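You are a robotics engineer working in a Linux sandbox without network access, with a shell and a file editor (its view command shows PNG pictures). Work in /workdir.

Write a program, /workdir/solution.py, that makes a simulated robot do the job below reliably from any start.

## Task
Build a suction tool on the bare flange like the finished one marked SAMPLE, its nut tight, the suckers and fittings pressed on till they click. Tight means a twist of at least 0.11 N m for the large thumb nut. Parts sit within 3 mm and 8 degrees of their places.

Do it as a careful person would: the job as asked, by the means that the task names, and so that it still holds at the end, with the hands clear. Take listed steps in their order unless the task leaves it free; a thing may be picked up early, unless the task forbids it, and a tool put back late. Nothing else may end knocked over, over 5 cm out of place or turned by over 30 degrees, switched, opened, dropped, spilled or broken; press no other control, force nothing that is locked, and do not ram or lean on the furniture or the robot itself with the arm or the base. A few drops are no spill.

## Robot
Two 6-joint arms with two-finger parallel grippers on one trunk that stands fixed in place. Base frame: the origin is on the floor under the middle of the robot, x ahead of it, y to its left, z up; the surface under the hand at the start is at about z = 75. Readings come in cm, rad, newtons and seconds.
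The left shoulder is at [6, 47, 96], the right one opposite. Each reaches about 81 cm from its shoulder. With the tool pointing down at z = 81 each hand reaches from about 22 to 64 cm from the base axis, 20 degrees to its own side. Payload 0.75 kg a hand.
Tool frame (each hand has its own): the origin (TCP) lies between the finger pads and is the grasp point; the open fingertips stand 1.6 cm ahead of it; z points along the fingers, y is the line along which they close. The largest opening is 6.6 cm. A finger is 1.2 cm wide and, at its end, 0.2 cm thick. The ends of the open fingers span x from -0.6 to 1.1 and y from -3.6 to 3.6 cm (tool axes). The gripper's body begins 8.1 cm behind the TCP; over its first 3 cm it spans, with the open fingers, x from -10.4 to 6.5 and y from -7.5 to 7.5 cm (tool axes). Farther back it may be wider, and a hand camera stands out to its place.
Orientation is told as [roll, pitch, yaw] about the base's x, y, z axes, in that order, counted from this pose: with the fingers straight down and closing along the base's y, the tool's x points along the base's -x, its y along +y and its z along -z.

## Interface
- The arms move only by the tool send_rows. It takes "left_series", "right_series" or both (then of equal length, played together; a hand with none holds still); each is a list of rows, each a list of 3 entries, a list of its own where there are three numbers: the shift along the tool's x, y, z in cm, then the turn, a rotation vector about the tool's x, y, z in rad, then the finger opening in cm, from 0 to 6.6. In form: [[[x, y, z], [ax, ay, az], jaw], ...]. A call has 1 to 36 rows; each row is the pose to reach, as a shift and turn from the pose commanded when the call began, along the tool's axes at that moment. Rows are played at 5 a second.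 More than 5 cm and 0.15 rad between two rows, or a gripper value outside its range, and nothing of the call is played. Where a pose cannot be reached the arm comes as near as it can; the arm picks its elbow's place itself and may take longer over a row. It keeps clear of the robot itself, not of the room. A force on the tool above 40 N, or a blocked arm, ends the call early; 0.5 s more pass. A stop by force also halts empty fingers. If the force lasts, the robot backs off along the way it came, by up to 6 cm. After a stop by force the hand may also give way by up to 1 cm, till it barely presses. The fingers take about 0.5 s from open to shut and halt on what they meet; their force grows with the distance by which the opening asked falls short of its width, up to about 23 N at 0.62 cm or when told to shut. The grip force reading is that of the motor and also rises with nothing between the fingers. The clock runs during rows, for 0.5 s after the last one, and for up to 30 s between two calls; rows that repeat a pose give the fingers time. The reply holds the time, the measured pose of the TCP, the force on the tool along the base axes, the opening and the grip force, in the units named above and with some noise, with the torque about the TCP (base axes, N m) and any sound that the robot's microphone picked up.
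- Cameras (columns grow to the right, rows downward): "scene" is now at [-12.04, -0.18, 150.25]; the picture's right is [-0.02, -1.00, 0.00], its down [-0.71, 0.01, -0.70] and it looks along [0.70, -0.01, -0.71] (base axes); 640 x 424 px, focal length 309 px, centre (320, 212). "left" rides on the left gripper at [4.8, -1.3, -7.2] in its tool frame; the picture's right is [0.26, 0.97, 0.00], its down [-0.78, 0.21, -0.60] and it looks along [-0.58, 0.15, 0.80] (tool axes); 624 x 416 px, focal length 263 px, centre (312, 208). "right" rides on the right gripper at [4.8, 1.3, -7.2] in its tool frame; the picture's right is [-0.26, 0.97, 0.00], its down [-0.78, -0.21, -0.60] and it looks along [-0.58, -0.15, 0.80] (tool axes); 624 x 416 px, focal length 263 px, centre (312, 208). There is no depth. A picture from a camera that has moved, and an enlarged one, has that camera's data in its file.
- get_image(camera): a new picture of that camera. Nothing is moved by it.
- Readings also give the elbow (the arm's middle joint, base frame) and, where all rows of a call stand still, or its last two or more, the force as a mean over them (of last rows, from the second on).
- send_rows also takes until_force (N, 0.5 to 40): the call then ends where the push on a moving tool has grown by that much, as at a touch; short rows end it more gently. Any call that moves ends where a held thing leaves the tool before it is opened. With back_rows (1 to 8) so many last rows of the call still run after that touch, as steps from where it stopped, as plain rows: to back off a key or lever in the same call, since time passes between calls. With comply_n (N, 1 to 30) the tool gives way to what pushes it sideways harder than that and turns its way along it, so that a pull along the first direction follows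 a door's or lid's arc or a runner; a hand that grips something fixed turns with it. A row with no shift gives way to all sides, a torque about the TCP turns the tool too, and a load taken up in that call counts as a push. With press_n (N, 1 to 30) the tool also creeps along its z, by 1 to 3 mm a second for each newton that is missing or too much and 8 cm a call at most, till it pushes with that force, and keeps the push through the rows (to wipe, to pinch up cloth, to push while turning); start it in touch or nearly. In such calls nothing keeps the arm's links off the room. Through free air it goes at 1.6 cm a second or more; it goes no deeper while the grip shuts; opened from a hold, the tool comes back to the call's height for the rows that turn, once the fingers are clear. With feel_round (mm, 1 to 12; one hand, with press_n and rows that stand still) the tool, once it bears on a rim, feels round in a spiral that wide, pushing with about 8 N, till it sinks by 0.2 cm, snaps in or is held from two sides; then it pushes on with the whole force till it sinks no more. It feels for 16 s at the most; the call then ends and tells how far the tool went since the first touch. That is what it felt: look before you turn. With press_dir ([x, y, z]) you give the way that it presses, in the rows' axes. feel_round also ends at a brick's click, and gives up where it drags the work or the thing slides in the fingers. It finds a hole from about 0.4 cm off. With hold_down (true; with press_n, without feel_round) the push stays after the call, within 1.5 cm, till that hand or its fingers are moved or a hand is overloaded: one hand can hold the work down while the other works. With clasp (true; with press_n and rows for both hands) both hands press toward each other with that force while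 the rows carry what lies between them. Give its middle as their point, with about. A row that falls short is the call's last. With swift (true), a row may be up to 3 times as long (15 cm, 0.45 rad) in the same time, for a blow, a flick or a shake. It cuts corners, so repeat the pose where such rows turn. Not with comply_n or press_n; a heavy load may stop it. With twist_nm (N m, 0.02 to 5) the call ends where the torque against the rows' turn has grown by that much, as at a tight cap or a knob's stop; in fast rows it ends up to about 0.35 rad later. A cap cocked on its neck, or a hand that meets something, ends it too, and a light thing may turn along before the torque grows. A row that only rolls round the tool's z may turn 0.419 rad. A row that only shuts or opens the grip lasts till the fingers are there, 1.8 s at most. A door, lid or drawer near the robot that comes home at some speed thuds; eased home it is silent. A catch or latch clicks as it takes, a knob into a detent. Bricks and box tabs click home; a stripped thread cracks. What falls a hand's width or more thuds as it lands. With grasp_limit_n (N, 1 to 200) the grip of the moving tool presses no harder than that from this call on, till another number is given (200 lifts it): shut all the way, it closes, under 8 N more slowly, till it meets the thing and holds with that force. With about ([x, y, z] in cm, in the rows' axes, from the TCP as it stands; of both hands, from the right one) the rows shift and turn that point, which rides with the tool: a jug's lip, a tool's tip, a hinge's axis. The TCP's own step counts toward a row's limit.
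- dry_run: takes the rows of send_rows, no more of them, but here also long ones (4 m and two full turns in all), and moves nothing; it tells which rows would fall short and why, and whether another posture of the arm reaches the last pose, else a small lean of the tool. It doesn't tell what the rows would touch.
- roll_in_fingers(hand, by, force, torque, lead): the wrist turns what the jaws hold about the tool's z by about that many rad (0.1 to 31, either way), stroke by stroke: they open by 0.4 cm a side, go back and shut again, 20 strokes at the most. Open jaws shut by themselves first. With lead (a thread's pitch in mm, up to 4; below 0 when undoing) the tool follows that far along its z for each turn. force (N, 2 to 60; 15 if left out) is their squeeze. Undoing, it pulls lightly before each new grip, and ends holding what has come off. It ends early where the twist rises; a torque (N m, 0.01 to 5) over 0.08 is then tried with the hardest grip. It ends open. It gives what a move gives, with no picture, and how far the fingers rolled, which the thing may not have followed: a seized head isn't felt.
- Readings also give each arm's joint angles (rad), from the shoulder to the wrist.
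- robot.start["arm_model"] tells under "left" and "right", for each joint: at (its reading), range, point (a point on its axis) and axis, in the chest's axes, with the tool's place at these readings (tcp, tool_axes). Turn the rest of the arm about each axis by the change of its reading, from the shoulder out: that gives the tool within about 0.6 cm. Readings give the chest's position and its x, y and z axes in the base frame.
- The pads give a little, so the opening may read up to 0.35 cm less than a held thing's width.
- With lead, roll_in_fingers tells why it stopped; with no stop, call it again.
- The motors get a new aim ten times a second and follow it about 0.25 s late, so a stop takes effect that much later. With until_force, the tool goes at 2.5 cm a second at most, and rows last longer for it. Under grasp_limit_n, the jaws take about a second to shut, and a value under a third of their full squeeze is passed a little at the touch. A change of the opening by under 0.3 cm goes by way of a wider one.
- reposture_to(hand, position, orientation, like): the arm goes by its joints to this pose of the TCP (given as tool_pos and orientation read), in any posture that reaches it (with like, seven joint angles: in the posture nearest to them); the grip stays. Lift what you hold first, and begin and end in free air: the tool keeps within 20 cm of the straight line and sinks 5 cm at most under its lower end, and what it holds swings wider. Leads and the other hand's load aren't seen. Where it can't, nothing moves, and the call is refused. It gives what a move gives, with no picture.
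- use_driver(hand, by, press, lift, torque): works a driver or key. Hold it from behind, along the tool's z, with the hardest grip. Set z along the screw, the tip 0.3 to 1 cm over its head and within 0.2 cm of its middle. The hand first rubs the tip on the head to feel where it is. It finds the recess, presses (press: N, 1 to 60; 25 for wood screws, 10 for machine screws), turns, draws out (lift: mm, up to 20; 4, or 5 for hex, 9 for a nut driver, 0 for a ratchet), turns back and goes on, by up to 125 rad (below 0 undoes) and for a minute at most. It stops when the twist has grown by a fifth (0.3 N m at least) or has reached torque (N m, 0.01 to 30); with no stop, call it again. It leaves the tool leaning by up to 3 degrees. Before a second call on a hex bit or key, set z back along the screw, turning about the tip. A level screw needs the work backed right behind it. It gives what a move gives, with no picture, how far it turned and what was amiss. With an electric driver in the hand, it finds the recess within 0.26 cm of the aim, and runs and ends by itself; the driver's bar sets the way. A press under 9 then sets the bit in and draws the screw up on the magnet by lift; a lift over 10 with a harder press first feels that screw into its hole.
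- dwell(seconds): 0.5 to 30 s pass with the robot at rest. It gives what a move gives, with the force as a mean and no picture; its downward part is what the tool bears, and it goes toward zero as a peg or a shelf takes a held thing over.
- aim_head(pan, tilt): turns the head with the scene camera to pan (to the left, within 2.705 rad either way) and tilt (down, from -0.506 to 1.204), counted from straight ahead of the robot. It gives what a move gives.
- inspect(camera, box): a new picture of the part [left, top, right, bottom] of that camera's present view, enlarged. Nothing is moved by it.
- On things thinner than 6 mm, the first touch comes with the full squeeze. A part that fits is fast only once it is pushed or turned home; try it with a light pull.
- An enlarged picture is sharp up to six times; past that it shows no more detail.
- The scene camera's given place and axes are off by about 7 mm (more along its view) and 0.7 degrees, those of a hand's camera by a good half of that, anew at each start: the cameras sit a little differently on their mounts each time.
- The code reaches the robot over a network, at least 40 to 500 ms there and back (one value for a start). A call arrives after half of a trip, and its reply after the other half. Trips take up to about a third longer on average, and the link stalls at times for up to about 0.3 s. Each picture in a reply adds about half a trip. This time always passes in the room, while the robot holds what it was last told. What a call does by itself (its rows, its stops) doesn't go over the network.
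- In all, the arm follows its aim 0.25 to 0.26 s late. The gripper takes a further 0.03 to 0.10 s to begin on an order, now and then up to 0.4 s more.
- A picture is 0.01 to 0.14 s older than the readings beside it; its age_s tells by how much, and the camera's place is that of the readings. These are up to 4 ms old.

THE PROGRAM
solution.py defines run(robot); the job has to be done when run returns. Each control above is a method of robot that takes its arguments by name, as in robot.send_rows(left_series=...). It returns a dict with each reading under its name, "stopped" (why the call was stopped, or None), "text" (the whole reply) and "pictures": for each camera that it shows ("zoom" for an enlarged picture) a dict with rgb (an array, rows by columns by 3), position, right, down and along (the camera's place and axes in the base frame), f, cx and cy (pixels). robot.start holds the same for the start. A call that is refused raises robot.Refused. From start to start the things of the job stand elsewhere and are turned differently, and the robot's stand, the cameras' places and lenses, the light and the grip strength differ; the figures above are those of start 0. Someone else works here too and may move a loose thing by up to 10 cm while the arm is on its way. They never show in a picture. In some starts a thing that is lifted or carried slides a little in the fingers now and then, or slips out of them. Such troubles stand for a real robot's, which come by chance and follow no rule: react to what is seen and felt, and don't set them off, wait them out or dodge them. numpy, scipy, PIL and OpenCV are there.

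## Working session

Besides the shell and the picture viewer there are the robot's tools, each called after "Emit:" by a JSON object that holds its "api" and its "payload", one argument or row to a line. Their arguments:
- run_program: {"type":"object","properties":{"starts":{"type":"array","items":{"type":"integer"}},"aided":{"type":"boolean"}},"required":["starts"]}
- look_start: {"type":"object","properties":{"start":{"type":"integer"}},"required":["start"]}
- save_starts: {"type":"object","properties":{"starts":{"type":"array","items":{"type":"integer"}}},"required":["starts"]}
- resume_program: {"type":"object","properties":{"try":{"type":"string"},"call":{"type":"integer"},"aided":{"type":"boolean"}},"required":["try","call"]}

Start 0 reads:
clock: 0.0
left_tool_pos: [32.18, 14.64, 99.8]
left_orientation: [0.018, 0.014, -0.002]
left_force: [-0.5, -0.2, -0.7]
left_wrist_torque: [0.03, 0.04, -0.01]
left_gripper_width: 6.59
left_grasp_force: 0.0
left_joint angles: [0.89, 0.22, 0.0, 1.491, 0.0, 1.452, 0.887]
left_elbow: [13.8, 37.41, 124.0]
right_tool_pos: [32.39, -14.14, 105.82]
right_orientation: [-0.014, 0.012, 0.005]
right_force: [-0.7, 0.3, 0.5]
right_wrist_torque: [-0.02, 0.01, -0.01]
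right_gripper_width: 6.59
right_grasp_force: 0.1
right_joint angles: [0.894, 0.227, 0.0, 1.279, 0.002, 1.653, 0.888]
right_elbow: [13.91, -37.21, 123.89]
chest position: [0.0, -0.01, 96.0]
chest axes: [[1.0, 0.0, 0.0], [0.0, 1.0, 0.0], [0.0, 0.0, 1.0]]
head pan, tilt: [-0.021, 0.794]
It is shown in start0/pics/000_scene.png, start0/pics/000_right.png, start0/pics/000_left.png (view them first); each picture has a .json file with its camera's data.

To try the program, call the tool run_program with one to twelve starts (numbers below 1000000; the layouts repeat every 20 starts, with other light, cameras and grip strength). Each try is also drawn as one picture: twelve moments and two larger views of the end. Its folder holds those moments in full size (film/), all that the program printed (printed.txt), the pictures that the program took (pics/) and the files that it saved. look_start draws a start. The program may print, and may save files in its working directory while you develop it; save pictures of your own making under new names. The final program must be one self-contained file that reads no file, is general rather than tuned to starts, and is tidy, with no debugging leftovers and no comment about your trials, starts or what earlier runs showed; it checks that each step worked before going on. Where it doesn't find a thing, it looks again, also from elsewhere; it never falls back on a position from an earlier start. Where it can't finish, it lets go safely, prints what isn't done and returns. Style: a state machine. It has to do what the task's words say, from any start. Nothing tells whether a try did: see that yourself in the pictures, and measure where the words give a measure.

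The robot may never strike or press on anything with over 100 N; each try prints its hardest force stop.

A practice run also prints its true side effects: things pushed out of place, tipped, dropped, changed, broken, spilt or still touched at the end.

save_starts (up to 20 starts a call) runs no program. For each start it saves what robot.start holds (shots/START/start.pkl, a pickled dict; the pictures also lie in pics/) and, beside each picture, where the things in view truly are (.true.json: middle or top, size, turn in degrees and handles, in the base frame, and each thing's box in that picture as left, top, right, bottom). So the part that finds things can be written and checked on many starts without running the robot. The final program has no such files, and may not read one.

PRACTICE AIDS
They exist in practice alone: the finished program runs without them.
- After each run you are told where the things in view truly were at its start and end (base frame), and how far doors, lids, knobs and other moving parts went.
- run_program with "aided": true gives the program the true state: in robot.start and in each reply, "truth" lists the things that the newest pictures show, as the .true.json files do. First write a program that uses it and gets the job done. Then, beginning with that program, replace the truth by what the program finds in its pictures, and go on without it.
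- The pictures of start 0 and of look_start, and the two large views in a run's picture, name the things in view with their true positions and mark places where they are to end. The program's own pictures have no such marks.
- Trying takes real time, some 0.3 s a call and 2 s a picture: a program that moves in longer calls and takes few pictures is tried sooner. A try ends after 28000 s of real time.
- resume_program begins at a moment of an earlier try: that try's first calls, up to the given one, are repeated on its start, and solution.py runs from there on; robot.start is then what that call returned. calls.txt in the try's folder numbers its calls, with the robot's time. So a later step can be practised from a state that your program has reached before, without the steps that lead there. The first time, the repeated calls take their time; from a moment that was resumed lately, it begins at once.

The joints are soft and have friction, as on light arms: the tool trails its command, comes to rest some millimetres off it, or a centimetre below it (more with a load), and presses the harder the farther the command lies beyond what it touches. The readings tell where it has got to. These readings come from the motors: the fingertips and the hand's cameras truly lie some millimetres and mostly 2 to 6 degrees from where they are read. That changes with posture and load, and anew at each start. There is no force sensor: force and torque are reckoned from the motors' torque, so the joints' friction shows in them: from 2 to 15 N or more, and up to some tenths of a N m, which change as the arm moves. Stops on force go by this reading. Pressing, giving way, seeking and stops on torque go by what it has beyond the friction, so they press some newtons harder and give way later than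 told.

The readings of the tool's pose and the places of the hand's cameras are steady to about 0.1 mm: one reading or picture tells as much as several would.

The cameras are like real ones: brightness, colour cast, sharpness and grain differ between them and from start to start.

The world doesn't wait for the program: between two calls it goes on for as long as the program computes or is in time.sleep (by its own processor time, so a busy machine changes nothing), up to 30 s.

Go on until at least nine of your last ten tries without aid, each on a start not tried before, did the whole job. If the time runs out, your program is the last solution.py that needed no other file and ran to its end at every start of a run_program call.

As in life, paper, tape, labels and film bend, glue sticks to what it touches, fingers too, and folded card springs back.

```bash
cd /workdir; ls -laR . | head -50; cat start0/pics/*.json; nproc; free -g; python3 -V; pip list 2>/dev/null
```

```text
.:
total 16
drwxr-xr-x  4 agent agent 4096 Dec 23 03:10 .
drwxr-xr-x 22 root  root  4096 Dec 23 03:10 ..
drwxr-xr-x  2 agent agent 4096 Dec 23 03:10 pics
drwxr-xr-x  3 agent agent 4096 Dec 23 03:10 start0

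./pics:
total 8
drwxr-xr-x 2 agent agent 4096 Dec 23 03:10 .
drwxr-xr-x 4 agent agent 4096 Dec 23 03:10 ..

./start0:
total 12
drwxr-xr-x 3 agent agent 4096 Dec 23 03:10 .
drwxr-xr-x 4 agent agent 4096 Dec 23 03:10 ..
drwxr-xr-x 2 agent agent 4096 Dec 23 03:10 pics

./start0/pics:
total 1108
drwxr-xr-x 2 agent agent   4096 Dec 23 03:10 .
drwxr-xr-x 3 agent agent   4096 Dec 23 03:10 ..
-rw-r--r-- 1 agent agent    195 Jan  1  1970 000_left.json
-rw-r--r-- 1 agent agent 374620 Jan  1  1970 000_left.png
-rw-r--r-- 1 agent agent    197 Jan  1  1970 000_right.json
-rw-r--r-- 1 agent agent 375193 Jan  1  1970 000_right.png
-rw-r--r-- 1 agent agent    198 Jan  1  1970 000_scene.json
-rw-r--r-- 1 agent agent 356655 Jan  1  1970 000_scene.png
{"position": [27.45, 13.21, 107.08], "right": [-0.2529, 0.9673, 0.0193], "down": [0.784, 0.1932, 0.5899], "along": [0.5669, 0.1643, -0.8072], "f": 263.3, "cx": 312.0, "cy": 208.0, "age_s": 0.034}{"position": [27.6, -12.79, 113.18], "right": [0.2514, 0.9677, -0.0163], "down": [0.7836, -0.1936, 0.5904], "along": [0.5682, -0.1611, -0.807], "f": 263.3, "cx": 312.0, "cy": 208.0, "age_s": 0.022}{"position": [-12.04, -0.18, 150.25], "right": [-0.0207, -0.9998, 0.0], "down": [-0.7134, 0.0148, -0.7006], "along": [0.7005, -0.0145, -0.7135], "f": 309.3, "cx": 320.0, "cy": 212.0, "age_s": 0.021}2
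               total        used        free      shared  buff/cache   available
Mem:               3           0           3           0           0           3
Swap:              0           0           0
Python 3.13.15
```

View /workdir/start0/pics/000_scene.png

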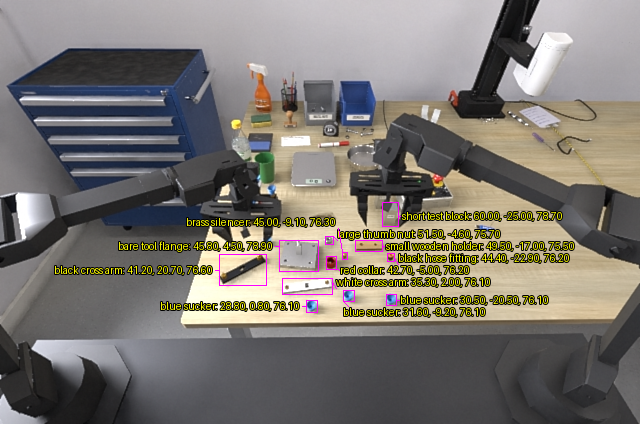

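View /workdir/start0/pics/000_right.png

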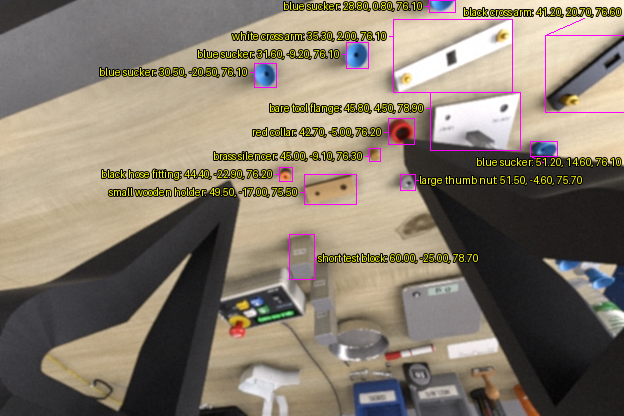

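View /workdir/start0/pics/000_left.png

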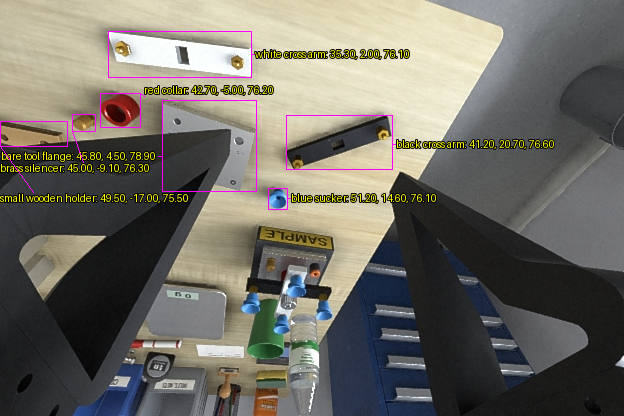

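Emit:
{"api": "save_starts", "payload": {
  "starts": [0,1,2,3,4,5,6,7,8,9,10,11,12,13,14,15,16,17,18,19]
}}

```text
shots/0: start.pkl, pics/000_scene.true.json, pics/000_right.true.json, pics/000_left.true.json
shots/1: start.pkl, pics/000_scene.true.json, pics/000_right.true.json, pics/000_left.true.json
shots/2: start.pkl, pics/000_scene.true.json, pics/000_right.true.json, pics/000_left.true.json
shots/3: start.pkl, pics/000_scene.true.json, pics/000_right.true.json, pics/000_left.true.json
shots/4: start.pkl, pics/000_scene.true.json, pics/000_right.true.json, pics/000_left.true.json
shots/5: start.pkl, pics/000_scene.true.json, pics/000_right.true.json, pics/000_left.true.json
shots/6: start.pkl, pics/000_scene.true.json, pics/000_right.true.json, pics/000_left.true.json
shots/7: start.pkl, pics/000_scene.true.json, pics/000_right.true.json, pics/000_left.true.json
shots/8: start.pkl, pics/000_scene.true.json, pics/000_right.true.json, pics/000_left.true.json
shots/9: start.pkl, pics/000_scene.true.json, pics/000_right.true.json, pics/000_left.true.json
shots/10: start.pkl, pics/000_scene.true.json, pics/000_right.true.json, pics/000_left.true.json
shots/11: start.pkl, pics/000_scene.true.json, pics/000_right.true.json, pics/000_left.true.json
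shots/12: start.pkl, pics/000_scene.true.json, pics/000_right.true.json, pics/000_left.true.json
shots/13: start.pkl, pics/000_scene.true.json, pics/000_right.true.json, pics/000_left.true.json
shots/14: start.pkl, pics/000_scene.true.json, pics/000_right.true.json, pics/000_left.true.json
shots/15: start.pkl, pics/000_scene.true.json, pics/000_right.true.json, pics/000_left.true.json
shots/16: start.pkl, pics/000_scene.true.json, pics/000_right.true.json, pics/000_left.true.json
shots/17: start.pkl, pics/000_scene.true.json, pics/000_right.true.json, pics/000_left.true.json
shots/18: start.pkl, pics/000_scene.true.json, pics/000_right.true.json, pics/000_left.true.json
shots/19: start.pkl, pics/000_scene.true.json, pics/000_right.true.json, pics/000_left.true.json
```

Emit:
{"api": "look_start", "payload": {
  "start": 1
}}

```text
clock: 0.0
left_tool_pos: [34.33, 8.24, 97.5]
left_orientation: [0.017, 0.012, -0.003]
left_force: [-0.2, 0.6, 1.0]
left_wrist_torque: [-0.01, 0.0, 0.01]
left_gripper_width: 6.59
left_grasp_force: 0.0
left_joint angles: [0.941, 0.457, 0.0, 1.208, 0.0, 1.499, 0.935]
left_elbow: [17.01, 32.0, 120.31]
right_tool_pos: [35.79, -21.63, 106.54]
right_orientation: [-0.014, 0.016, 0.002]
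right_force: [-0.1, 0.2, 0.3]
right_wrist_torque: [0.04, -0.01, -0.02]
right_gripper_width: 6.59
right_grasp_force: 0.1
right_joint angles: [0.705, 0.122, 0.0, 1.4, 0.0, 1.641, 0.703]
right_elbow: [13.29, -40.79, 125.0]
chest position: [-0.01, -0.01, 96.0]
chest axes: [[1.0, -0.0002, 0.0], [0.0002, 1.0, 0.0], [0.0, 0.0, 1.0]]
head pan, tilt: [-0.37, 0.908]
pictures: runs/002_start1/pics/000_scene.png, runs/002_start1/pics/000_right.png, runs/002_start1/pics/000_left.png
```

```bash
cd /workdir; ls -R shots/0 runs; cat shots/0/pics/000_scene.true.json; echo; cat shots/0/pics/000_left.true.json; echo; cat shots/0/pics/000_right.true.json; python3 -c "
import pickle
s=pickle.load(open('shots/0/start.pkl','rb'))
for k,v in s.items():
    if k=='pictures':
        for c,p in v.items(): print(c,{a:(b if a!='rgb' else b.shape) for a,b in p.items()})
    else: print(k,repr(v))
import cv2,scipy,numpy,PIL
print(cv2.__version__,scipy.__version__,numpy.__version__,PIL.__version__)
"; python3 -c "import torch"; python3 -c "import matplotlib"; python3 -c "import sklearn"; which gcc
```

```text
runs:
002_start1

runs/002_start1:
pics

runs/002_start1/pics:
000_left.json
000_left.png
000_right.json
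000_right.png
000_scene.json
000_scene.png

shots/0:
pics
start.pkl

shots/0/pics:
000_left.json
000_left.png
000_left.true.json
000_right.json
000_right.png
000_right.true.json
000_scene.json
000_scene.png
000_scene.true.json
{"time_s": 0.0, "things": [{"name": "bare tool flange", "centre": [45.8, 4.5, 78.9], "size": [10.4, 9.2, 7.7], "yaw": -97.0, "tilt": 0, "foot_top_z": [75.0, 82.7], "box": [279, 240, 318, 271]}, {"name": "red collar", "centre": [42.7, -5.0, 76.2], "size": [3.0, 3.0, 2.4], "yaw": 96.0, "tilt": 0, "foot_top_z": [75.0, 77.4], "box": [326, 256, 336, 269]}, {"name": "black cross arm", "centre": [41.2, 20.7, 76.6], "size": [13.6, 2.6, 3.2], "yaw": 124.0, "tilt": 0, "foot_top_z": [75.0, 78.2], "box": [219, 254, 266, 285]}, {"name": "white cross arm", "centre": [35.3, 2.0, 76.1], "size": [13.6, 2.6, 2.2], "yaw": -82.0, "tilt": 0, "foot_top_z": [75.0, 77.2], "box": [282, 278, 332, 294]}, {"name": "large thumb nut", "centre": [51.5, -4.6, 75.7], "size": [2.5, 2.5, 1.4], "yaw": -123.0, "tilt": 0, "foot_top_z": [75.0, 76.4], "box": [325, 236, 333, 244]}, {"name": "black hose fitting", "centre": [44.4, -22.9, 76.2], "size": [1.8, 1.8, 2.5], "yaw": 72.0, "tilt": 0, "foot_top_z": [75.0, 77.5], "box": [387, 253, 394, 261]}, {"name": "brass silencer", "centre": [45.0, -9.1, 76.3], "size": [1.6, 1.6, 2.6], "yaw": -160.0, "tilt": 0, "foot_top_z": [75.0, 77.6], "box": [342, 252, 347, 259]}, {"name": "blue sucker", "centre": [28.8, 0.8, 76.1], "size": [2.7, 2.7, 2.1], "yaw": -83.0, "tilt": 0, "foot_top_z": [75.0, 77.1], "box": [306, 300, 317, 312]}, {"name": "blue sucker", "centre": [51.2, 14.6, 76.1], "size": [2.7, 2.7, 2.1], "yaw": 141.0, "tilt": 0, "foot_top_z": [75.0, 77.1]}, {"name": "blue sucker", "centre": [31.6, -9.2, 76.1], "size": [2.7, 2.7, 2.1], "yaw": 78.0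, "tilt": 0, "foot_top_z": [75.0, 77.1], "box": [343, 290, 354, 301]}, {"name": "blue sucker", "centre": [30.5, -20.5, 76.1], "size": [2.7, 2.7, 2.1], "yaw": -99.0, "tilt": 0, "foot_top_z": [75.0, 77.1], "box": [386, 294, 396, 305]}, {"name": "small wooden holder", "centre": [49.5, -17.0, 75.5], "size": [8.0, 3.2, 1.1], "yaw": -90.0, "tilt": 0, "foot_top_z": [75.0, 76.1], "box": [355, 240, 382, 251]}, {"name": "short test block", "centre": [60.0, -25.0, 78.7], "size": [3.6, 3.6, 7.5], "yaw": -93.0, "tilt": 0, "foot_top_z": [75.0, 82.5], "box": [382, 202, 398, 226]}]}
{"time_s": 0.0, "things": [{"name": "bare tool flange", "centre": [45.8, 4.5, 78.9], "size": [10.4, 9.2, 7.7], "yaw": -97.0, "tilt": 0, "foot_top_z": [75.0, 82.7], "box": [162, 100, 256, 191]}, {"name": "red collar", "centre": [42.7, -5.0, 76.2], "size": [3.0, 3.0, 2.4], "yaw": 96.0, "tilt": 0, "foot_top_z": [75.0, 77.4], "box": [100, 93, 140, 127]}, {"name": "black cross arm", "centre": [41.2, 20.7, 76.6], "size": [13.6, 2.6, 3.2], "yaw": 124.0, "tilt": 0, "foot_top_z": [75.0, 78.2], "box": [286, 115, 392, 169]}, {"name": "white cross arm", "centre": [35.3, 2.0, 76.1], "size": [13.6, 2.6, 2.2], "yaw": -82.0, "tilt": 0, "foot_top_z": [75.0, 77.2], "box": [108, 31, 251, 77]}, {"name": "large thumb nut", "centre": [51.5, -4.6, 75.7], "size": [2.5, 2.5, 1.4], "yaw": -123.0, "tilt": 0, "foot_top_z": [75.0, 76.4]}, {"name": "black hose fitting", "centre": [44.4, -22.9, 76.2], "size": [1.8, 1.8, 2.5], "yaw": 72.0, "tilt": 0, "foot_top_z": [75.0, 77.5]}, {"name": "brass silencer", "centre": [45.0, -9.1, 76.3], "size": [1.6, 1.6, 2.6], "yaw": -160.0, "tilt": 0, "foot_top_z": [75.0, 77.6], "box": [72, 114, 95, 131]}, {"name": "blue sucker", "centre": [28.8, 0.8, 76.1], "size": [2.7, 2.7, 2.1], "yaw": -83.0, "tilt": 0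, "foot_top_z": [75.0, 77.1]}, {"name": "blue sucker", "centre": [51.2, 14.6, 76.1], "size": [2.7, 2.7, 2.1], "yaw": 141.0, "tilt": 0, "foot_top_z": [75.0, 77.1], "box": [268, 188, 287, 209]}, {"name": "blue sucker", "centre": [31.6, -9.2, 76.1], "size": [2.7, 2.7, 2.1], "yaw": 78.0, "tilt": 0, "foot_top_z": [75.0, 77.1]}, {"name": "blue sucker", "centre": [30.5, -20.5, 76.1], "size": [2.7, 2.7, 2.1], "yaw": -99.0, "tilt": 0, "foot_top_z": [75.0, 77.1]}, {"name": "small wooden holder", "centre": [49.5, -17.0, 75.5], "size": [8.0, 3.2, 1.1], "yaw": -90.0, "tilt": 0, "foot_top_z": [75.0, 76.1], "box": [0, 121, 67, 146]}, {"name": "short test block", "centre": [60.0, -25.0, 78.7], "size": [3.6, 3.6, 7.5], "yaw": -93.0, "tilt": 0, "foot_top_z": [75.0, 82.5]}]}
{"time_s": 0.0, "things": [{"name": "bare tool flange", "centre": [45.8, 4.5, 78.9], "size": [10.4, 9.2, 7.7], "yaw": -97.0, "tilt": 0, "foot_top_z": [75.0, 82.7], "box": [430, 92, 520, 150]}, {"name": "red collar", "centre": [42.7, -5.0, 76.2], "size": [3.0, 3.0, 2.4], "yaw": 96.0, "tilt": 0, "foot_top_z": [75.0, 77.4], "box": [388, 118, 414, 144]}, {"name": "black cross arm", "centre": [41.2, 20.7, 76.6], "size": [13.6, 2.6, 3.2], "yaw": 124.0, "tilt": 0, "foot_top_z": [75.0, 78.2], "box": [545, 35, 624, 112]}, {"name": "white cross arm", "centre": [35.3, 2.0, 76.1], "size": [13.6, 2.6, 2.2], "yaw": -82.0, "tilt": 0, "foot_top_z": [75.0, 77.2], "box": [393, 19, 512, 92]}, {"name": "large thumb nut", "centre": [51.5, -4.6, 75.7], "size": [2.5, 2.5, 1.4], "yaw": -123.0, "tilt": 0, "foot_top_z": [75.0, 76.4], "box": [400, 174, 415, 190]}, {"name": "black hose fitting", "centre": [44.4, -22.9, 76.2], "size": [1.8, 1.8, 2.5], "yaw": 72.0, "tilt": 0, "foot_top_z": [75.0, 77.5], "box": [279, 167, 292, 181]}, {"name": "brass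 silencer", "centre": [45.0, -9.1, 76.3], "size": [1.6, 1.6, 2.6], "yaw": -160.0, "tilt": 0, "foot_top_z": [75.0, 77.6], "box": [369, 148, 380, 161]}, {"name": "blue sucker", "centre": [28.8, 0.8, 76.1], "size": [2.7, 2.7, 2.1], "yaw": -83.0, "tilt": 0, "foot_top_z": [75.0, 77.1], "box": [429, 0, 455, 12]}, {"name": "blue sucker", "centre": [51.2, 14.6, 76.1], "size": [2.7, 2.7, 2.1], "yaw": 141.0, "tilt": 0, "foot_top_z": [75.0, 77.1], "box": [530, 141, 557, 156]}, {"name": "blue sucker", "centre": [31.6, -9.2, 76.1], "size": [2.7, 2.7, 2.1], "yaw": 78.0, "tilt": 0, "foot_top_z": [75.0, 77.1], "box": [346, 42, 368, 68]}, {"name": "blue sucker", "centre": [30.5, -20.5, 76.1], "size": [2.7, 2.7, 2.1], "yaw": -99.0, "tilt": 0, "foot_top_z": [75.0, 77.1], "box": [254, 63, 276, 87]}, {"name": "small wooden holder", "centre": [49.5, -17.0, 75.5], "size": [8.0, 3.2, 1.1], "yaw": -90.0, "tilt": 0, "foot_top_z": [75.0, 76.1], "box": [304, 174, 356, 204]}, {"name": "short test block", "centre": [60.0, -25.0, 78.7], "size": [3.6, 3.6, 7.5], "yaw": -93.0, "tilt": 0, "foot_top_z": [75.0, 82.5], "box": [289, 234, 314, 279]}]}stopped None
text 'clock: 0.0\nleft_tool_pos: [32.18, 14.64, 99.8]\nleft_orientation: [0.018, 0.014, -0.002]\nleft_force: [-0.5, -0.2, -0.7]\nleft_wrist_torque: [0.03, 0.04, -0.01]\nleft_gripper_width: 6.59\nleft_grasp_force: 0.0\nleft_joint angles: [0.89, 0.22, 0.0, 1.491, 0.0, 1.452, 0.887]\nleft_elbow: [13.8, 37.41, 124.0]\nright_tool_pos: [32.39, -14.14, 105.82]\nright_orientation: [-0.014, 0.012, 0.005]\nright_force: [-0.7, 0.3, 0.5]\nright_wrist_torque: [-0.02, 0.01, -0.01]\nright_gripper_width: 6.59\nright_grasp_force: 0.1\nright_joint angles: [0.894, 0.227, 0.0, 1.279, 0.002, 1.653, 0.888]\nright_elbow: [13.91, -37.21, 123.89]\nchest position: [0.0, -0.01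, 96.0]\nchest axes: [[1.0, 0.0, 0.0], [0.0, 1.0, 0.0], [0.0, 0.0, 1.0]]\nhead pan, tilt: [-0.021, 0.794]'
clock 0.0
left_tool_pos [32.18, 14.64, 99.8]
left_orientation [0.018, 0.014, -0.002]
left_force [-0.5, -0.2, -0.7]
left_wrist_torque [0.03, 0.04, -0.01]
left_gripper_width 6.59
left_grasp_force 0.0
left_joint angles [0.89, 0.22, 0.0, 1.491, 0.0, 1.452, 0.887]
left_elbow [13.8, 37.41, 124.0]
right_tool_pos [32.39, -14.14, 105.82]
right_orientation [-0.014, 0.012, 0.005]
right_force [-0.7, 0.3, 0.5]
right_wrist_torque [-0.02, 0.01, -0.01]
right_gripper_width 6.59
right_grasp_force 0.1
right_joint angles [0.894, 0.227, 0.0, 1.279, 0.002, 1.653, 0.888]
right_elbow [13.91, -37.21, 123.89]
chest position [0.0, -0.01, 96.0]
chest axes [[1.0, 0.0, 0.0], [0.0, 1.0, 0.0], [0.0, 0.0, 1.0]]
head pan, tilt [-0.021, 0.794]
scene {'position': array([-12.04,  -0.18, 150.25]), 'right': array([-0.0207, -0.9998,  0.    ]), 'down': array([-0.7134,  0.0148, -0.7006]), 'along': array([ 0.7005, -0.0145, -0.7135]), 'f': 309.3, 'cx': 320.0, 'cy': 212.0, 'age_s': 0.021, 'rgb': (424, 640, 3)}
right {'position': array([ 27.6 , -12.79, 113.18]), 'right': array([ 0.2514,  0.9677, -0.0163]), 'down': array([ 0.7836, -0.1936,  0.5904]), 'along': array([ 0.5682, -0.1611, -0.807 ]), 'f': 263.3, 'cx': 312.0, 'cy': 208.0, 'age_s': 0.022, 'rgb': (416, 624, 3)}
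left {'position': array([ 27.45,  13.21, 107.08]), 'right': array([-0.2529,  0.9673,  0.0193]), 'down': array([0.784 , 0.1932, 0.5899]), 'along': array([ 0.5669,  0.1643, -0.8072]), 'f': 263.3, 'cx': 312.0, 'cy': 208.0, 'age_s': 0.034, 'rgb': (416, 624, 3)}
arm_model {'left': {'at': [0.89029, 0.22009, 0.0, 1.49121, 0.00017, 1.45281, 0.88715], 'range': [[-3.05433, 3.05433], [-1.81514, 1.22173], [0.0, 0.0], [0.03491, 3.10669], [-3.05433, 3.05433], [-1.8326, 2.19911], [-3.05433, 3.05433]], 'point': [[6.0, 47.0, -4.8], [6.0, 47.0, 0.0], [6.0, 47.0, 0.0], [13.78, 37.39, 27.98], [26.24, 22.0, 25.18], [32.47, 14.31, 23.78], [32.32, 14.49, 13.31]], 'axis': [[0.0, 0.0, -1.0], [0.7772, 0.6292, 0.0], [0.0, 0.0, 0.0], [0.7772, 0.6292, 0.0], [-0.623, 0.7696, 0.14], [0.7772, 0.6292, -0.0002], [0.0143, -0.0173, 0.9997]], 'slides': [False, False, False, False, False, False, False], 'tcp': [32.19, 14.65, 3.81], 'tool_axes': [[-0.9999, 0.0023, 0.0135], [0.0025, 0.9998, 0.0173], [-0.0135, 0.0173, -0.9998]]}, 'right': {'at': [0.89343, 0.22777, 0.0, 1.27915, 0.00209, 1.65335, 0.88767], 'range': [[-3.05433, 3.05433], [-1.81514, 1.22173], [0.0, 0.0], [0.03491, 3.10669], [-3.05433, 3.05433], [-1.8326, 2.19911], [-3.05433, 3.05433]], 'point': [[6.0, -47.0, -4.81], [6.0, -47.0, 0.0], [6.0, -47.0, 0.0], [13.88, -37.2, 27.88], [26.39, -21.65, 29.16], [32.64, -13.87, 29.8], [32.5, -14.01, 19.33]], 'axis': [[0.0, 0.0, 1.0], [-0.7793, 0.6267, 0.0], [0.0, 0.0, 0.0], [-0.7793, 0.6267, 0.0], [0.6254, 0.7777, 0.0639], [-0.7794, 0.6266, 0.0021], [-0.0133, -0.0132, -0.9998]], 'slides': [False, False, False, False, False, False, False], 'tcp': [32.38, -14.13, 9.83], 'tool_axes': [[-0.9999, -0.0052, 0.0126], [-0.0053, 0.9999, -0.0131], [-0.0125, -0.0132, -0.9998]]}}
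4.12.0 1.16.1 2.3.5 12.3.0Traceback (most recent call last):
  File "<string>", line 1, in <module>
    import torch
ModuleNotFoundError: No module named 'torch'
Traceback (most recent call last):
  File "<string>", line 1, in <module>
    import matplotlib
ModuleNotFoundError: No module named 'matplotlib'
Traceback (most recent call last):
  File "<string>", line 1, in <module>
    import sklearn
ModuleNotFoundError: No module named 'sklearn'
which: no gcc in (/usr/local/sbin:/usr/local/bin:/usr/sbin:/usr/bin:/sbin:/bin)
```

View /workdir/runs/002_start1/pics/000_scene.png

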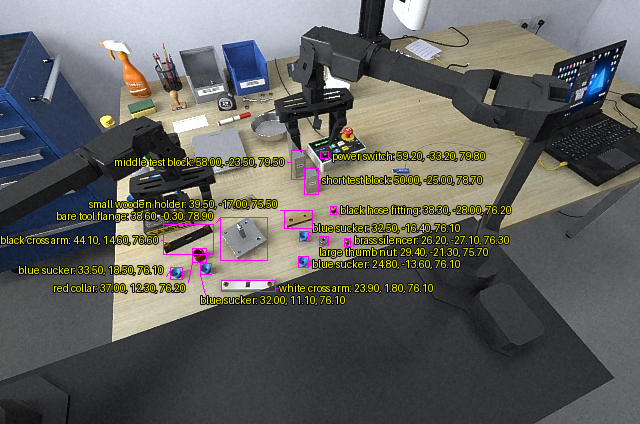

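```bash
cd /workdir; cat > tab.py <<'E'
import json,pickle
for s in range(20):
    t=json.load(open(f'shots/{s}/pics/000_scene.true.json'))['things']
    st=pickle.load(open(f'shots/{s}/start.pkl','rb'))
    print('---',s,st['left_tool_pos'],st['right_tool_pos'],st['head pan, tilt'],st['chest position'],st['pictures']['scene']['f'],st['pictures']['left']['f'],st['pictures']['right']['f'])
    for x in t:
        print('  ',x['name'],x['centre'],x['size'],x['yaw'],x['tilt'],x['foot_top_z'],{k:v for k,v in x.items() if k not in('name','centre','size','yaw','tilt','foot_top_z','box')} or '')
E
python3 tab.py
```

```text
--- 0 [32.18, 14.64, 99.8] [32.39, -14.14, 105.82] [-0.021, 0.794] [0.0, -0.01, 96.0] 309.3 263.3 263.3
   bare tool flange [45.8, 4.5, 78.9] [10.4, 9.2, 7.7] -97.0 0 [75.0, 82.7] 
   red collar [42.7, -5.0, 76.2] [3.0, 3.0, 2.4] 96.0 0 [75.0, 77.4] 
   black cross arm [41.2, 20.7, 76.6] [13.6, 2.6, 3.2] 124.0 0 [75.0, 78.2] 
   white cross arm [35.3, 2.0, 76.1] [13.6, 2.6, 2.2] -82.0 0 [75.0, 77.2] 
   large thumb nut [51.5, -4.6, 75.7] [2.5, 2.5, 1.4] -123.0 0 [75.0, 76.4] 
   black hose fitting [44.4, -22.9, 76.2] [1.8, 1.8, 2.5] 72.0 0 [75.0, 77.5] 
   brass silencer [45.0, -9.1, 76.3] [1.6, 1.6, 2.6] -160.0 0 [75.0, 77.6] 
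   blue sucker [28.8, 0.8, 76.1] [2.7, 2.7, 2.1] -83.0 0 [75.0, 77.1] 
   blue sucker [51.2, 14.6, 76.1] [2.7, 2.7, 2.1] 141.0 0 [75.0, 77.1] 
   blue sucker [31.6, -9.2, 76.1] [2.7, 2.7, 2.1] 78.0 0 [75.0, 77.1] 
   blue sucker [30.5, -20.5, 76.1] [2.7, 2.7, 2.1] -99.0 0 [75.0, 77.1] 
   small wooden holder [49.5, -17.0, 75.5] [8.0, 3.2, 1.1] -90.0 0 [75.0, 76.1] 
   short test block [60.0, -25.0, 78.7] [3.6, 3.6, 7.5] -93.0 0 [75.0, 82.5] 
--- 1 [34.33, 8.24, 97.5] [35.79, -21.63, 106.54] [-0.37, 0.908] [-0.01, -0.01, 96.0] 301.3 263.3 263.3
   bare tool flange [38.6, -0.3, 78.9] [10.4, 9.2, 7.7] 17.0 0 [75.0, 82.7] 
   red collar [37.0, 12.3, 76.2] [3.0, 3.0, 2.4] -177.0 0 [75.0, 77.4] 
   black cross arm [44.1, 14.6, 76.6] [13.6, 2.6, 3.2] 101.0 0 [75.0, 78.2] 
   white cross arm [23.9, 1.8, 76.1] [13.6, 2.6, 2.2] -110.0 0 [75.0, 77.2] 
   large thumb nut [29.4, -21.3, 75.7] [2.5, 2.5, 1.4] 166.0 0 [75.0, 76.4] 
   black hose fitting [38.3, -28.0, 76.2] [1.8, 1.8, 2.5] -63.0 0 [75.0, 77.5] 
   brass silencer [26.2, -27.1, 76.3] [1.6, 1.6, 2.6] -22.0 0 [75.0, 77.6] 
   blue sucker [33.5, 18.5, 76.1] [2.7, 2.7, 2.1] 143.0 0 [75.0, 77.1] 
   blue sucker [32.0, 11.1, 76.1] [2.7, 2.7, 2.1] -174.0 0 [75.0, 77.1] 
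   blue sucker [24.8, -13.6, 76.1] [2.7, 2.7, 2.1] -31.0 0 [75.0, 77.1] 
   blue sucker [32.5, -16.4, 76.1] [2.7, 2.7, 2.1] 20.0 0 [75.0, 77.1] 
   short test block [50.0, -25.0, 78.7] [3.6, 3.6, 7.5] -93.0 0 [75.0, 82.5] 
   small wooden holder [39.5, -17.0, 75.5] [8.0, 3.2, 1.1] -90.0 0 [75.0, 76.1] 
   middle test block [58.0, -23.5, 79.5] [3.6, 3.6, 9.0] -88.0 0 [75.0, 84.0] Traceback (most recent call last):
  File "/workdir/tab.py", line 7, in <module>
    print('  ',x['name'],x['centre'],x['size'],x['yaw'],x['tilt'],x['foot_top_z'],{k:v for k,v in x.items() if k not in('name','centre','size','yaw','tilt','foot_top_z','box')} or '')
                                     ~^^^^^^^^
KeyError: 'size'
```

```bash
cd /workdir; cat > tab.py <<'E'
import json,pickle
for s in range(20):
    t=json.load(open(f'shots/{s}/pics/000_scene.true.json'))['things']
    st=pickle.load(open(f'shots/{s}/start.pkl','rb'))
    print('---',s,st['left_tool_pos'],st['right_tool_pos'],st['head pan, tilt'],st['pictures']['scene']['f'])
    o=[]
    for x in t:
        if 'block' in x['name'] or 'size' not in x: continue
        n=x['name']
        o.append(f"{n if 'sucker' not in n else n[:4]} {x['centre'][0]:.0f},{x['centre'][1]:.0f}"+(f" y{x['yaw']:.0f}" if 'arm' in n or 'flange' in n else ''))
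    print('; '.join(o))
import collections
c=collections.Counter()
for s in range(20):
    t=json.load(open(f'shots/{s}/pics/000_scene.true.json'))['things']
    for x in t: c[(x['name'],str(x.get('size')),str(x.get('foot_top_z')),x.get('tilt'))]+=1
for k,v in sorted(c.items(),key=str): print(k,v)
E
python3 tab.py
```

```text
--- 0 [32.18, 14.64, 99.8] [32.39, -14.14, 105.82] [-0.021, 0.794] 309.3
bare tool flange 46,4 y-97; red collar 43,-5; black cross arm 41,21 y124; white cross arm 35,2 y-82; large thumb nut 52,-5; black hose fitting 44,-23; brass silencer 45,-9; blue 29,1; blue 51,15; blue 32,-9; blue 30,-20; small wooden holder 50,-17
--- 1 [34.33, 8.24, 97.5] [35.79, -21.63, 106.54] [-0.37, 0.908] 301.3
bare tool flange 39,-0 y17; red collar 37,12; black cross arm 44,15 y101; white cross arm 24,2 y-110; large thumb nut 29,-21; black hose fitting 38,-28; brass silencer 26,-27; blue 34,18; blue 32,11; blue 25,-14; blue 32,-16; small wooden holder 40,-17
--- 2 [34.63, 23.53, 109.16] [34.4, -7.51, 97.34] [-0.065, 0.831] 248.3
bare tool flange 43,9 y-88; red collar 30,10; black cross arm 37,26 y178; white cross arm 34,-2 y-82; large thumb nut 28,-7; black hose fitting 44,-1; brass silencer 34,12; blue 25,15; blue 32,16; blue 37,-15; blue 33,-24; small wooden holder 44,-12
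--- 3 [28.1, 7.06, 104.38] [34.36, -23.87, 107.24] [-0.108, 0.819] 305.9
bare tool flange 46,-10 y109; red collar 28,-5; black cross arm 43,21 y-77; white cross arm 30,-14 y3; large thumb nut 37,1; black hose fitting 32,-18; brass silencer 34,-37; blue 37,18; blue 36,12; blue 46,8; blue 32,-28; small wooden holder 44,-22
--- 4 [35.27, 30.85, 108.57] [28.44, -4.79, 105.61] [0.012, 0.845] 260.5
bare tool flange 41,5 y36; red collar 34,18; black cross arm 29,33 y138; white cross arm 26,-15 y-97; large thumb nut 23,1; black hose fitting 23,21; blue 45,18; blue 28,22; blue 22,6; blue 33,-5; small wooden holder 40,-7; lid 78,37
--- 5 [33.99, 9.4, 102.05] [30.7, -17.66, 110.52] [0.154, 0.794] 243.2
bare tool flange 45,1 y100; red collar 35,-22; black cross arm 41,22 y107; white cross arm 34,-29 y1; large thumb nut 30,-18; black hose fitting 38,-16; blue 28,21; blue 31,-10; blue 29,4; blue 25,-16; small wooden holder 44,-17
--- 6 [36.48, 20.33, 103.7] [27.92, -7.28, 104.59] [0.178, 1.054] 309.4
bare tool flange 29,3 y7; red collar 45,18; black cross arm 35,26 y91; white cross arm 33,-18 y107; large thumb nut 37,-6; black hose fitting 32,-7; brass silencer 43,-22; blue 42,26; blue 26,17; blue 46,3; blue 41,6; small wooden holder 44,-12
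--- 7 [27.27, 9.76, 108.71] [33.39, -11.38, 102.73] [0.129, 0.916] 299.9
bare tool flange 37,2 y92; red collar 27,3; black cross arm 28,16 y-103; white cross arm 27,-20 y59; large thumb nut 47,-26; black hose fitting 36,-19; brass silencer 44,4; blue 52,6; blue 37,15; blue 37,-9; blue 46,-4; small wooden holder 44,-17
--- 8 [33.51, 11.41, 103.52] [30.53, -17.85, 107.68] [0.225, 1.103] 311.5
bare tool flange 44,0 y-92; red collar 49,9; black cross arm 34,21 y7; white cross arm 35,-12 y91; large thumb nut 42,-28; black hose fitting 41,9; brass silencer 52,-6; blue 52,17; blue 35,2; blue 34,11; blue 36,-25; small wooden holder 50,-22
--- 9 [35.52, 22.09, 100.9] [34.36, -7.53, 100.23] [0.38, 0.922] 247.1
bare tool flange 35,9 y-170; red collar 23,7; black cross arm 49,4 y-96; white cross arm 29,-14 y-63; large thumb nut 25,16; black hose fitting 22,-3; brass silencer 27,-24; blue 30,31; blue 39,20; blue 35,-0; blue 34,19; small wooden holder 40,-12
--- 10 [29.88, 19.06, 110.14] [33.33, -11.6, 102.16] [-0.182, 0.953] 293.5
bare tool flange 46,6 y-101; red collar 51,17; black cross arm 37,22 y-98; white cross arm 35,-10 y-105; large thumb nut 29,8; black hose fitting 50,-3; brass silencer 45,-3; blue 32,34; blue 37,6; blue 29,-14; blue 39,-25; small wooden holder 50,-12
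--- 11 [33.4, 11.56, 103.52] [32.85, -12.87, 100.3] [-0.225, 1.054] 319.0
bare tool flange 29,5 y-173; red collar 27,-5; black cross arm 39,20 y-136; white cross arm 25,-27 y-73; large thumb nut 32,-4; black hose fitting 33,-16; brass silencer 42,-31; blue 23,20; blue 28,14; blue 41,-5; blue 22,-11; small wooden holder 40,-17
--- 12 [26.21, 12.38, 109.06] [26.32, -11.99, 106.93] [-0.216, 1.047] 246.7
bare tool flange 44,3 y-8; red collar 27,11; black cross arm 49,19 y85; white cross arm 32,-26 y98; large thumb nut 28,-2; black hose fitting 34,-5; brass silencer 39,-11; blue 36,21; blue 27,6; blue 37,-16; blue 30,-15; small wooden holder 44,-17
--- 13 [28.45, 5.42, 104.02] [34.84, -23.19, 108.27] [-0.253, 0.846] 299.2
bare tool flange 49,-8 y-119; red collar 37,-2; black cross arm 46,17 y53; white cross arm 32,-23 y-103; large thumb nut 42,6; black hose fitting 30,-7; blue 29,4; blue 31,-2; blue 39,-8; blue 42,-32; small wooden holder 50,-27
--- 14 [41.17, 33.36, 107.5] [34.49, -6.78, 99.65] [0.347, 1.07] 270.1
bare tool flange 35,15 y-102; red collar 51,23; black cross arm 34,34 y-102; white cross arm 49,3 y-172; large thumb nut 33,-8; black hose fitting 44,-5; brass silencer 46,-16; blue 51,32; blue 46,14; blue 44,8; blue 35,5; small wooden holder 50,-7
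--- 15 [32.78, 13.31, 101.18] [27.22, -9.74, 107.7] [-0.215, 0.738] 254.7
bare tool flange 56,3 y159; red collar 40,9; black cross arm 47,20 y-49; white cross arm 42,-17 y131; large thumb nut 50,-7; black hose fitting 34,2; brass silencer 45,0; blue 53,35; blue 40,2; blue 43,-6; blue 55,-23; small wooden holder 54,-12
--- 16 [33.54, 11.1, 97.57] [38.1, -16.9, 97.55] [-0.384, 0.983] 275.7
bare tool flange 51,1 y177; red collar 46,9; black cross arm 38,12 y117; white cross arm 39,-14 y-90; large thumb nut 34,-8; black hose fitting 51,-9; brass silencer 43,-8; blue 62,-3; blue 53,12; blue 38,-0; blue 48,-14; small wooden holder 54,-17
--- 17 [36.84, 19.64, 103.67] [27.05, -10.34, 105.8] [-0.223, 1.096] 249.9
bare tool flange 42,0 y27; red collar 46,11; black cross arm 36,24 y62; white cross arm 34,-10 y-11; large thumb nut 27,6; black hose fitting 24,-4; brass silencer 29,-28; blue 47,20; blue 39,14; blue 24,-17; blue 36,-20; small wooden holder 44,-17
--- 18 [28.1, 7.03, 104.82] [37.33, -18.6, 97.58] [-0.394, 1.143] 279.2
bare tool flange 46,-5 y165; red collar 30,-2; black cross arm 34,8 y10; white cross arm 34,-33 y163; large thumb nut 46,-14; black hose fitting 24,-14; brass silencer 31,-9; blue 48,12; blue 45,5; blue 25,-9; blue 34,-15; small wooden holder 44,-27
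--- 19 [34.81, 36.5, 105.11] [28.73, -1.05, 103.35] [0.433, 0.977] 332.1
bare tool flange 42,10 y-92; red collar 33,18; black cross arm 30,34 y83; white cross arm 26,-12 y-75; large thumb nut 38,-12; black hose fitting 33,-7; brass silencer 24,15; blue 46,23; blue 26,10; blue 31,2; blue 33,23; small wooden holder 44,-7
('bare tool flange', '[10.4, 9.2, 7.7]', '[75.0, 82.7]', 0) 20
('black cross arm', '[13.6, 2.6, 3.2]', '[75.0, 78.2]', 0) 20
('black hose fitting', '[1.8, 1.8, 2.5]', '[75.0, 77.5]', 0) 20
('blue sucker', '[2.7, 2.7, 2.1]', '[75.0, 77.1]', 0) 80
('brass silencer', '[1.6, 1.6, 2.6]', '[75.0, 77.6]', 0) 17
('down button', 'None', 'None', None) 4
('large thumb nut', '[2.5, 2.5, 1.4]', '[75.0, 76.4]', 0) 20
('lid', '[3.2, 3.2, 1.3]', '[95.3, 96.6]', 0) 1
('middle test block', '[3.6, 3.6, 9.0]', '[75.0, 84.0]', 0) 13
('power switch', 'None', 'None', None) 10
('red collar', '[3.0, 3.0, 2.4]', '[75.0, 77.4]', 0) 20
('short test block', '[3.6, 3.6, 7.5]', '[75.0, 82.5]', 0) 19
('small wooden holder', '[8.0, 3.2, 1.1]', '[75.0, 76.1]', 0) 20
('tall test block', '[3.6, 3.6, 11.0]', '[75.0, 86.0]', 0) 4
('white cross arm', '[13.6, 2.6, 2.2]', '[75.0, 77.2]', 0) 20
```

```bash
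cd /workdir; mkdir -p v; cat > mont.py <<'E'
import pickle,numpy as np,cv2
def sheet(ss,name):
    rows=[]
    for s in ss:
        st=pickle.load(open(f'shots/{s}/start.pkl','rb'))
        r=[cv2.resize(st['pictures'][c]['rgb'],(640,424)) for c in('left','scene','right')]
        r[0]=r[0][::-1,::-1];r[2]=r[2][::-1,::-1]
        r=np.hstack(r).copy(); cv2.putText(r,str(s),(650,30),0,1,(255,0,0),2)
        rows.append(r)
    cv2.imwrite(name,np.vstack(rows)[...,::-1])
sheet([4,5,13],'v/a.png')
sheet([1,2,3],'v/b.png')
E
python3 mont.py; for s in 4 5 13; do grep -c silencer shots/$s/pics/*.true.json; done
```

```text
shots/4/pics/000_left.true.json:0
shots/4/pics/000_right.true.json:0
shots/4/pics/000_scene.true.json:0
shots/5/pics/000_left.true.json:0
shots/5/pics/000_right.true.json:0
shots/5/pics/000_scene.true.json:0
shots/13/pics/000_left.true.json:0
shots/13/pics/000_right.true.json:0
shots/13/pics/000_scene.true.json:0
```

View /workdir/v/a.png

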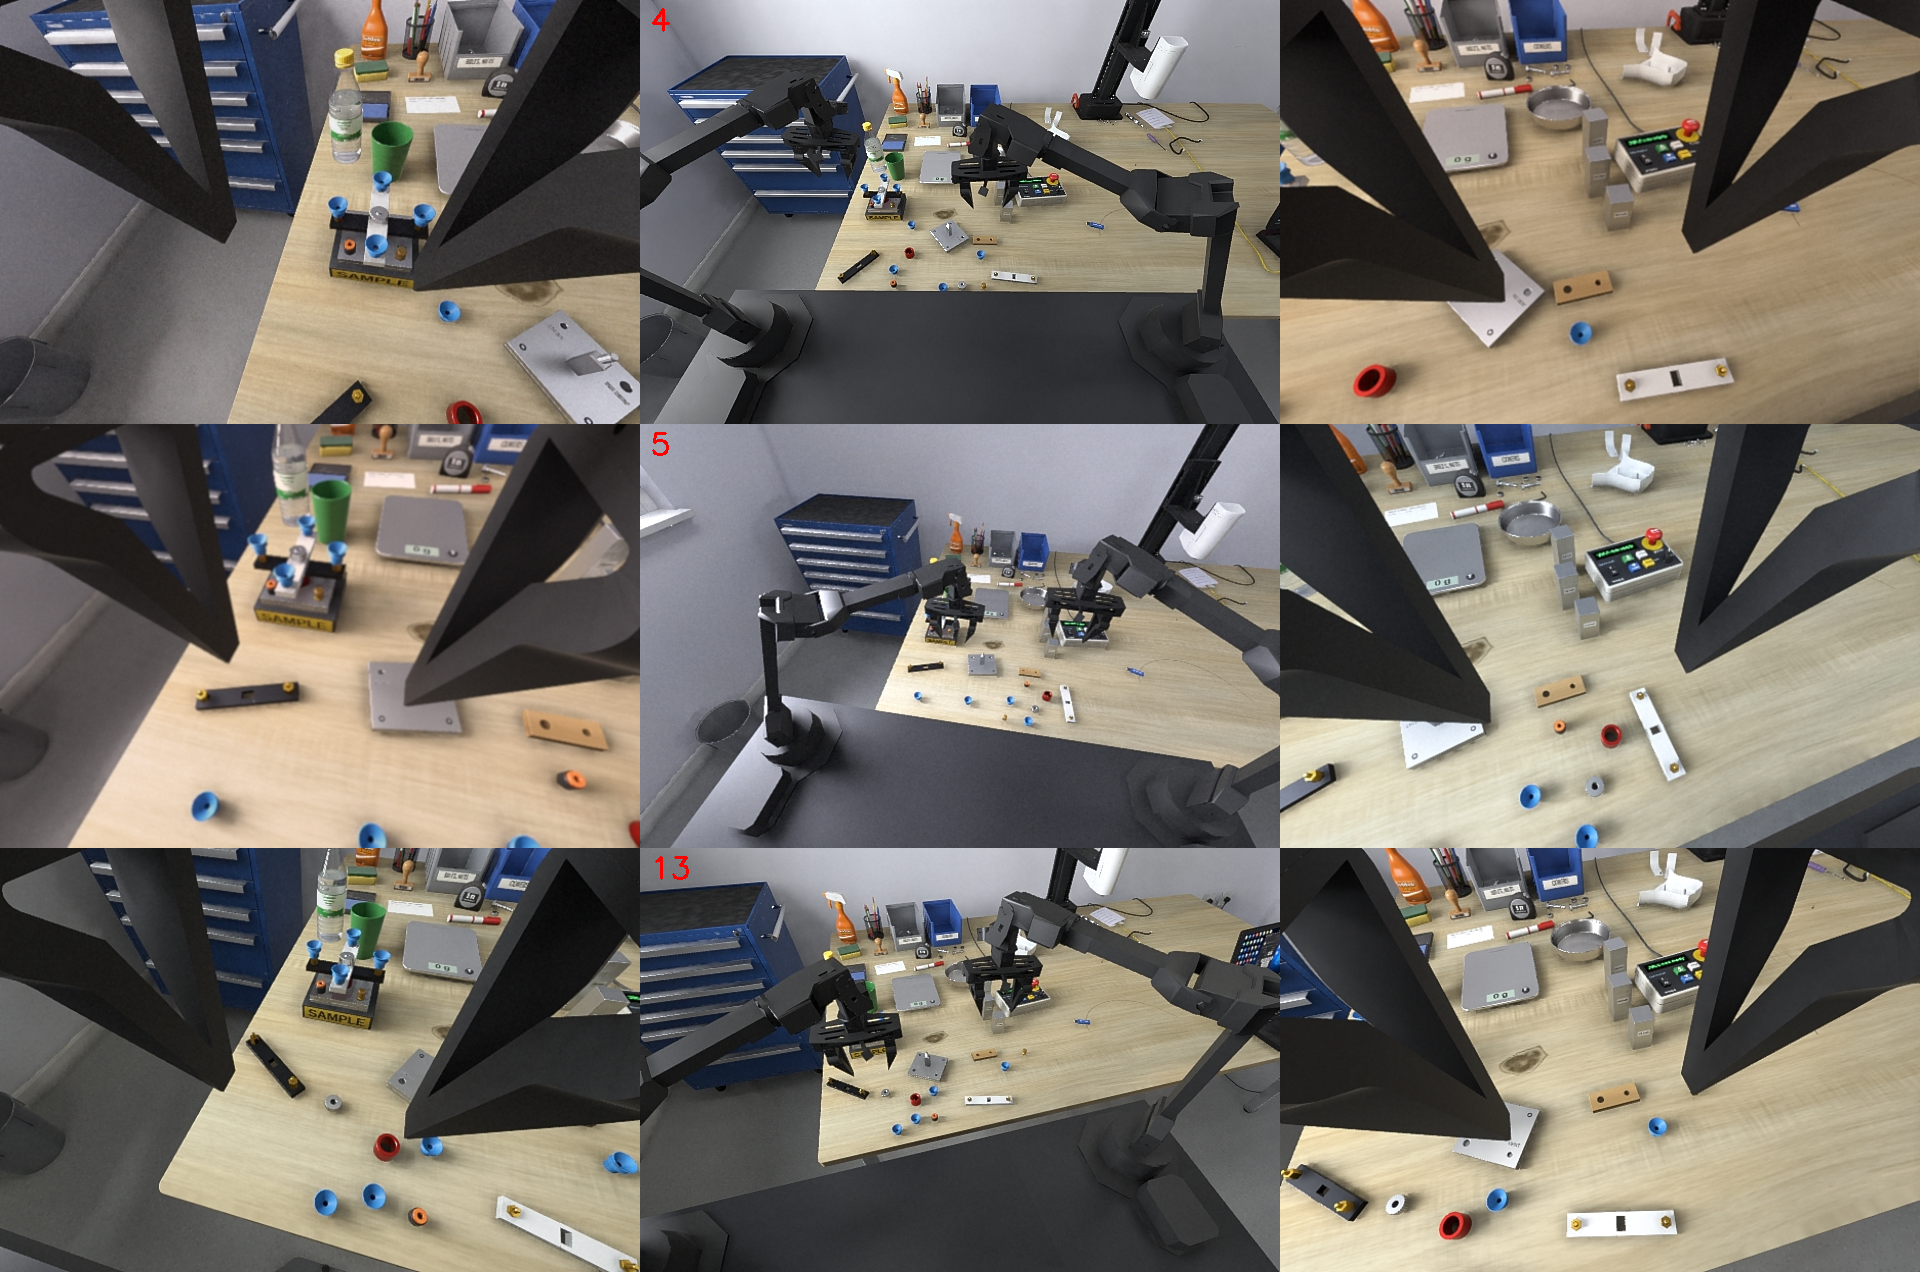

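```bash
cd /workdir; cat > lib0.py <<'E'
import numpy as np, pickle
from scipy.spatial.transform import Rotation as Rot
R0=np.diag([-1.,1.,-1.])
def ori2R(o): return Rot.from_euler('xyz',o).as_matrix()@R0
def R2ori(R): return Rot.from_matrix(R@R0).as_euler('xyz')
class Arm:
    def __init__(s,robot,side):
        s.r=robot;s.side=side;s.last=robot.start
        s.cp,s.cR=s.p.copy(),s.R.copy(); s.jaw=6.6
    @property
    def p(s): return np.array(s.last[s.side+'_tool_pos'])
    @property
    def R(s): return ori2R(s.last[s.side+'_orientation'])
    def go(s,p,R=None,jaw=None,step=3.,hold=1,**kw):
        p=np.array(p,float); R=s.cR if R is None else R
        if jaw is not None: s.jaw=jaw
        d=s.cR.T@(p-s.cp); w=Rot.from_matrix(s.cR.T@R).as_rotvec()
        n=max(1,int(np.ceil(max(np.linalg.norm(d)/step,np.linalg.norm(w)/0.14))))
        rows=[[list(d*k/n),list(w*k/n),s.jaw] for k in range(1,n+1)]
        rows+=[rows[-1]]*hold
        s.last=s.r.send_rows(**{s.side+'_series':rows},**kw)
        s.cp,s.cR=p,R
        return s.last
E
cat > solution.py <<'E'
import os,sys,time
sys.path.insert(0,'/workdir')
from lib0 import *
def proj(c,P):
    d=np.array(P)-c['position']; z=d@c['along']
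    return np.array([c['cx']+c['f']*(d@c['right'])/z,c['cy']+c['f']*(d@c['down'])/z]),z
def run(robot):
    print(os.getcwd(),os.listdir('.'))
    print(robot.start['truth'])
    L,Rt=Arm(robot,'left'),Arm(robot,'right')
    t=time.time()
    r=Rt.go([30,-40,105]); print(time.time()-t); print(r['text']); print({k:v for k,v in r.items() if k not in('text','pictures')}, list(r['pictures']))
    r=L.go([30,42,105]); print(r['text'])
    t=time.time()
    r=robot.get_image(camera='scene'); print(time.time()-t, r['text'], list(r))
    c=r['pictures']['scene']
    def zoom(cam,c,P,half):
        uv,z=proj(c,P); h=half*c['f']/z
        t=time.time()
        try:
            r=robot.inspect(camera=cam,box=[int(uv[0]-h*1.5),int(uv[1]-h),int(uv[0]+h*1.5),int(uv[1]+h)])
        except robot.Refused as e:
            print('ref',e);return
        z=r['pictures']['zoom']; print(time.time()-t,r['text'],z['rgb'].shape,z['f'],z['cx'],z['cy'],h)
    zoom('scene',c,[62,19,80],10)
    zoom('scene',c,[45,0,77],10)
    L.go([52,19,96],ori2R([0,0,0.25]))
    c=robot.get_image(camera='left')['pictures']['left']
    zoom('left',c,[62,19,82],8)
    L.go([48,21,86],ori2R([0,-0.6,0.25]))
    c=robot.get_image(camera='left')['pictures']['left']
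    zoom('left',c,[62,19,82],7)
    L.go([56,30,88],ori2R([0,-0.6,-0.8]))
    c=robot.get_image(camera='left')['pictures']['left']
    zoom('left',c,[62,19,82],7)
    L.go([44,20,95],ori2R([0,0,0]))
    L.go([44,5,90],ori2R([0,0,0]))
    c=robot.get_image(camera='left')['pictures']['left']
    zoom('left',c,[45.8,4.5,78],6)
    L.go([36,4,84],ori2R([0,-0.3,0]))
    c=robot.get_image(camera='left')['pictures']['left']
    zoom('left',c,[45.8,4.5,79],5)
    L.go([33,17,82],ori2R([0,-0.3,0.4]))
    c=robot.get_image(camera='left')['pictures']['left']
    zoom('left',c,[41.2,20.7,76],5)
    L.go([30,42,105],ori2R([0,0,0]))
    for P in ([35.3,2,76],[42.7,-5,76],[45,-9.1,76],[44.4,-22.9,76],[31.6,-9.2,76],[51.5,-4.6,76]):
        Rt.go(np.array(P)+[-4,0,12],ori2R([0,-0.3,0]))
        Rt.go(np.array(P)+[-4,0,6],ori2R([0,-0.3,0]))
        c=robot.get_image(camera='right')['pictures']['right']
        zoom('right',c,P,5 if P[1]==2 else 3)
        Rt.go(np.array(P)+[-4,0,12],ori2R([0,-0.3,0]))
E
```

```text
(no output)
```

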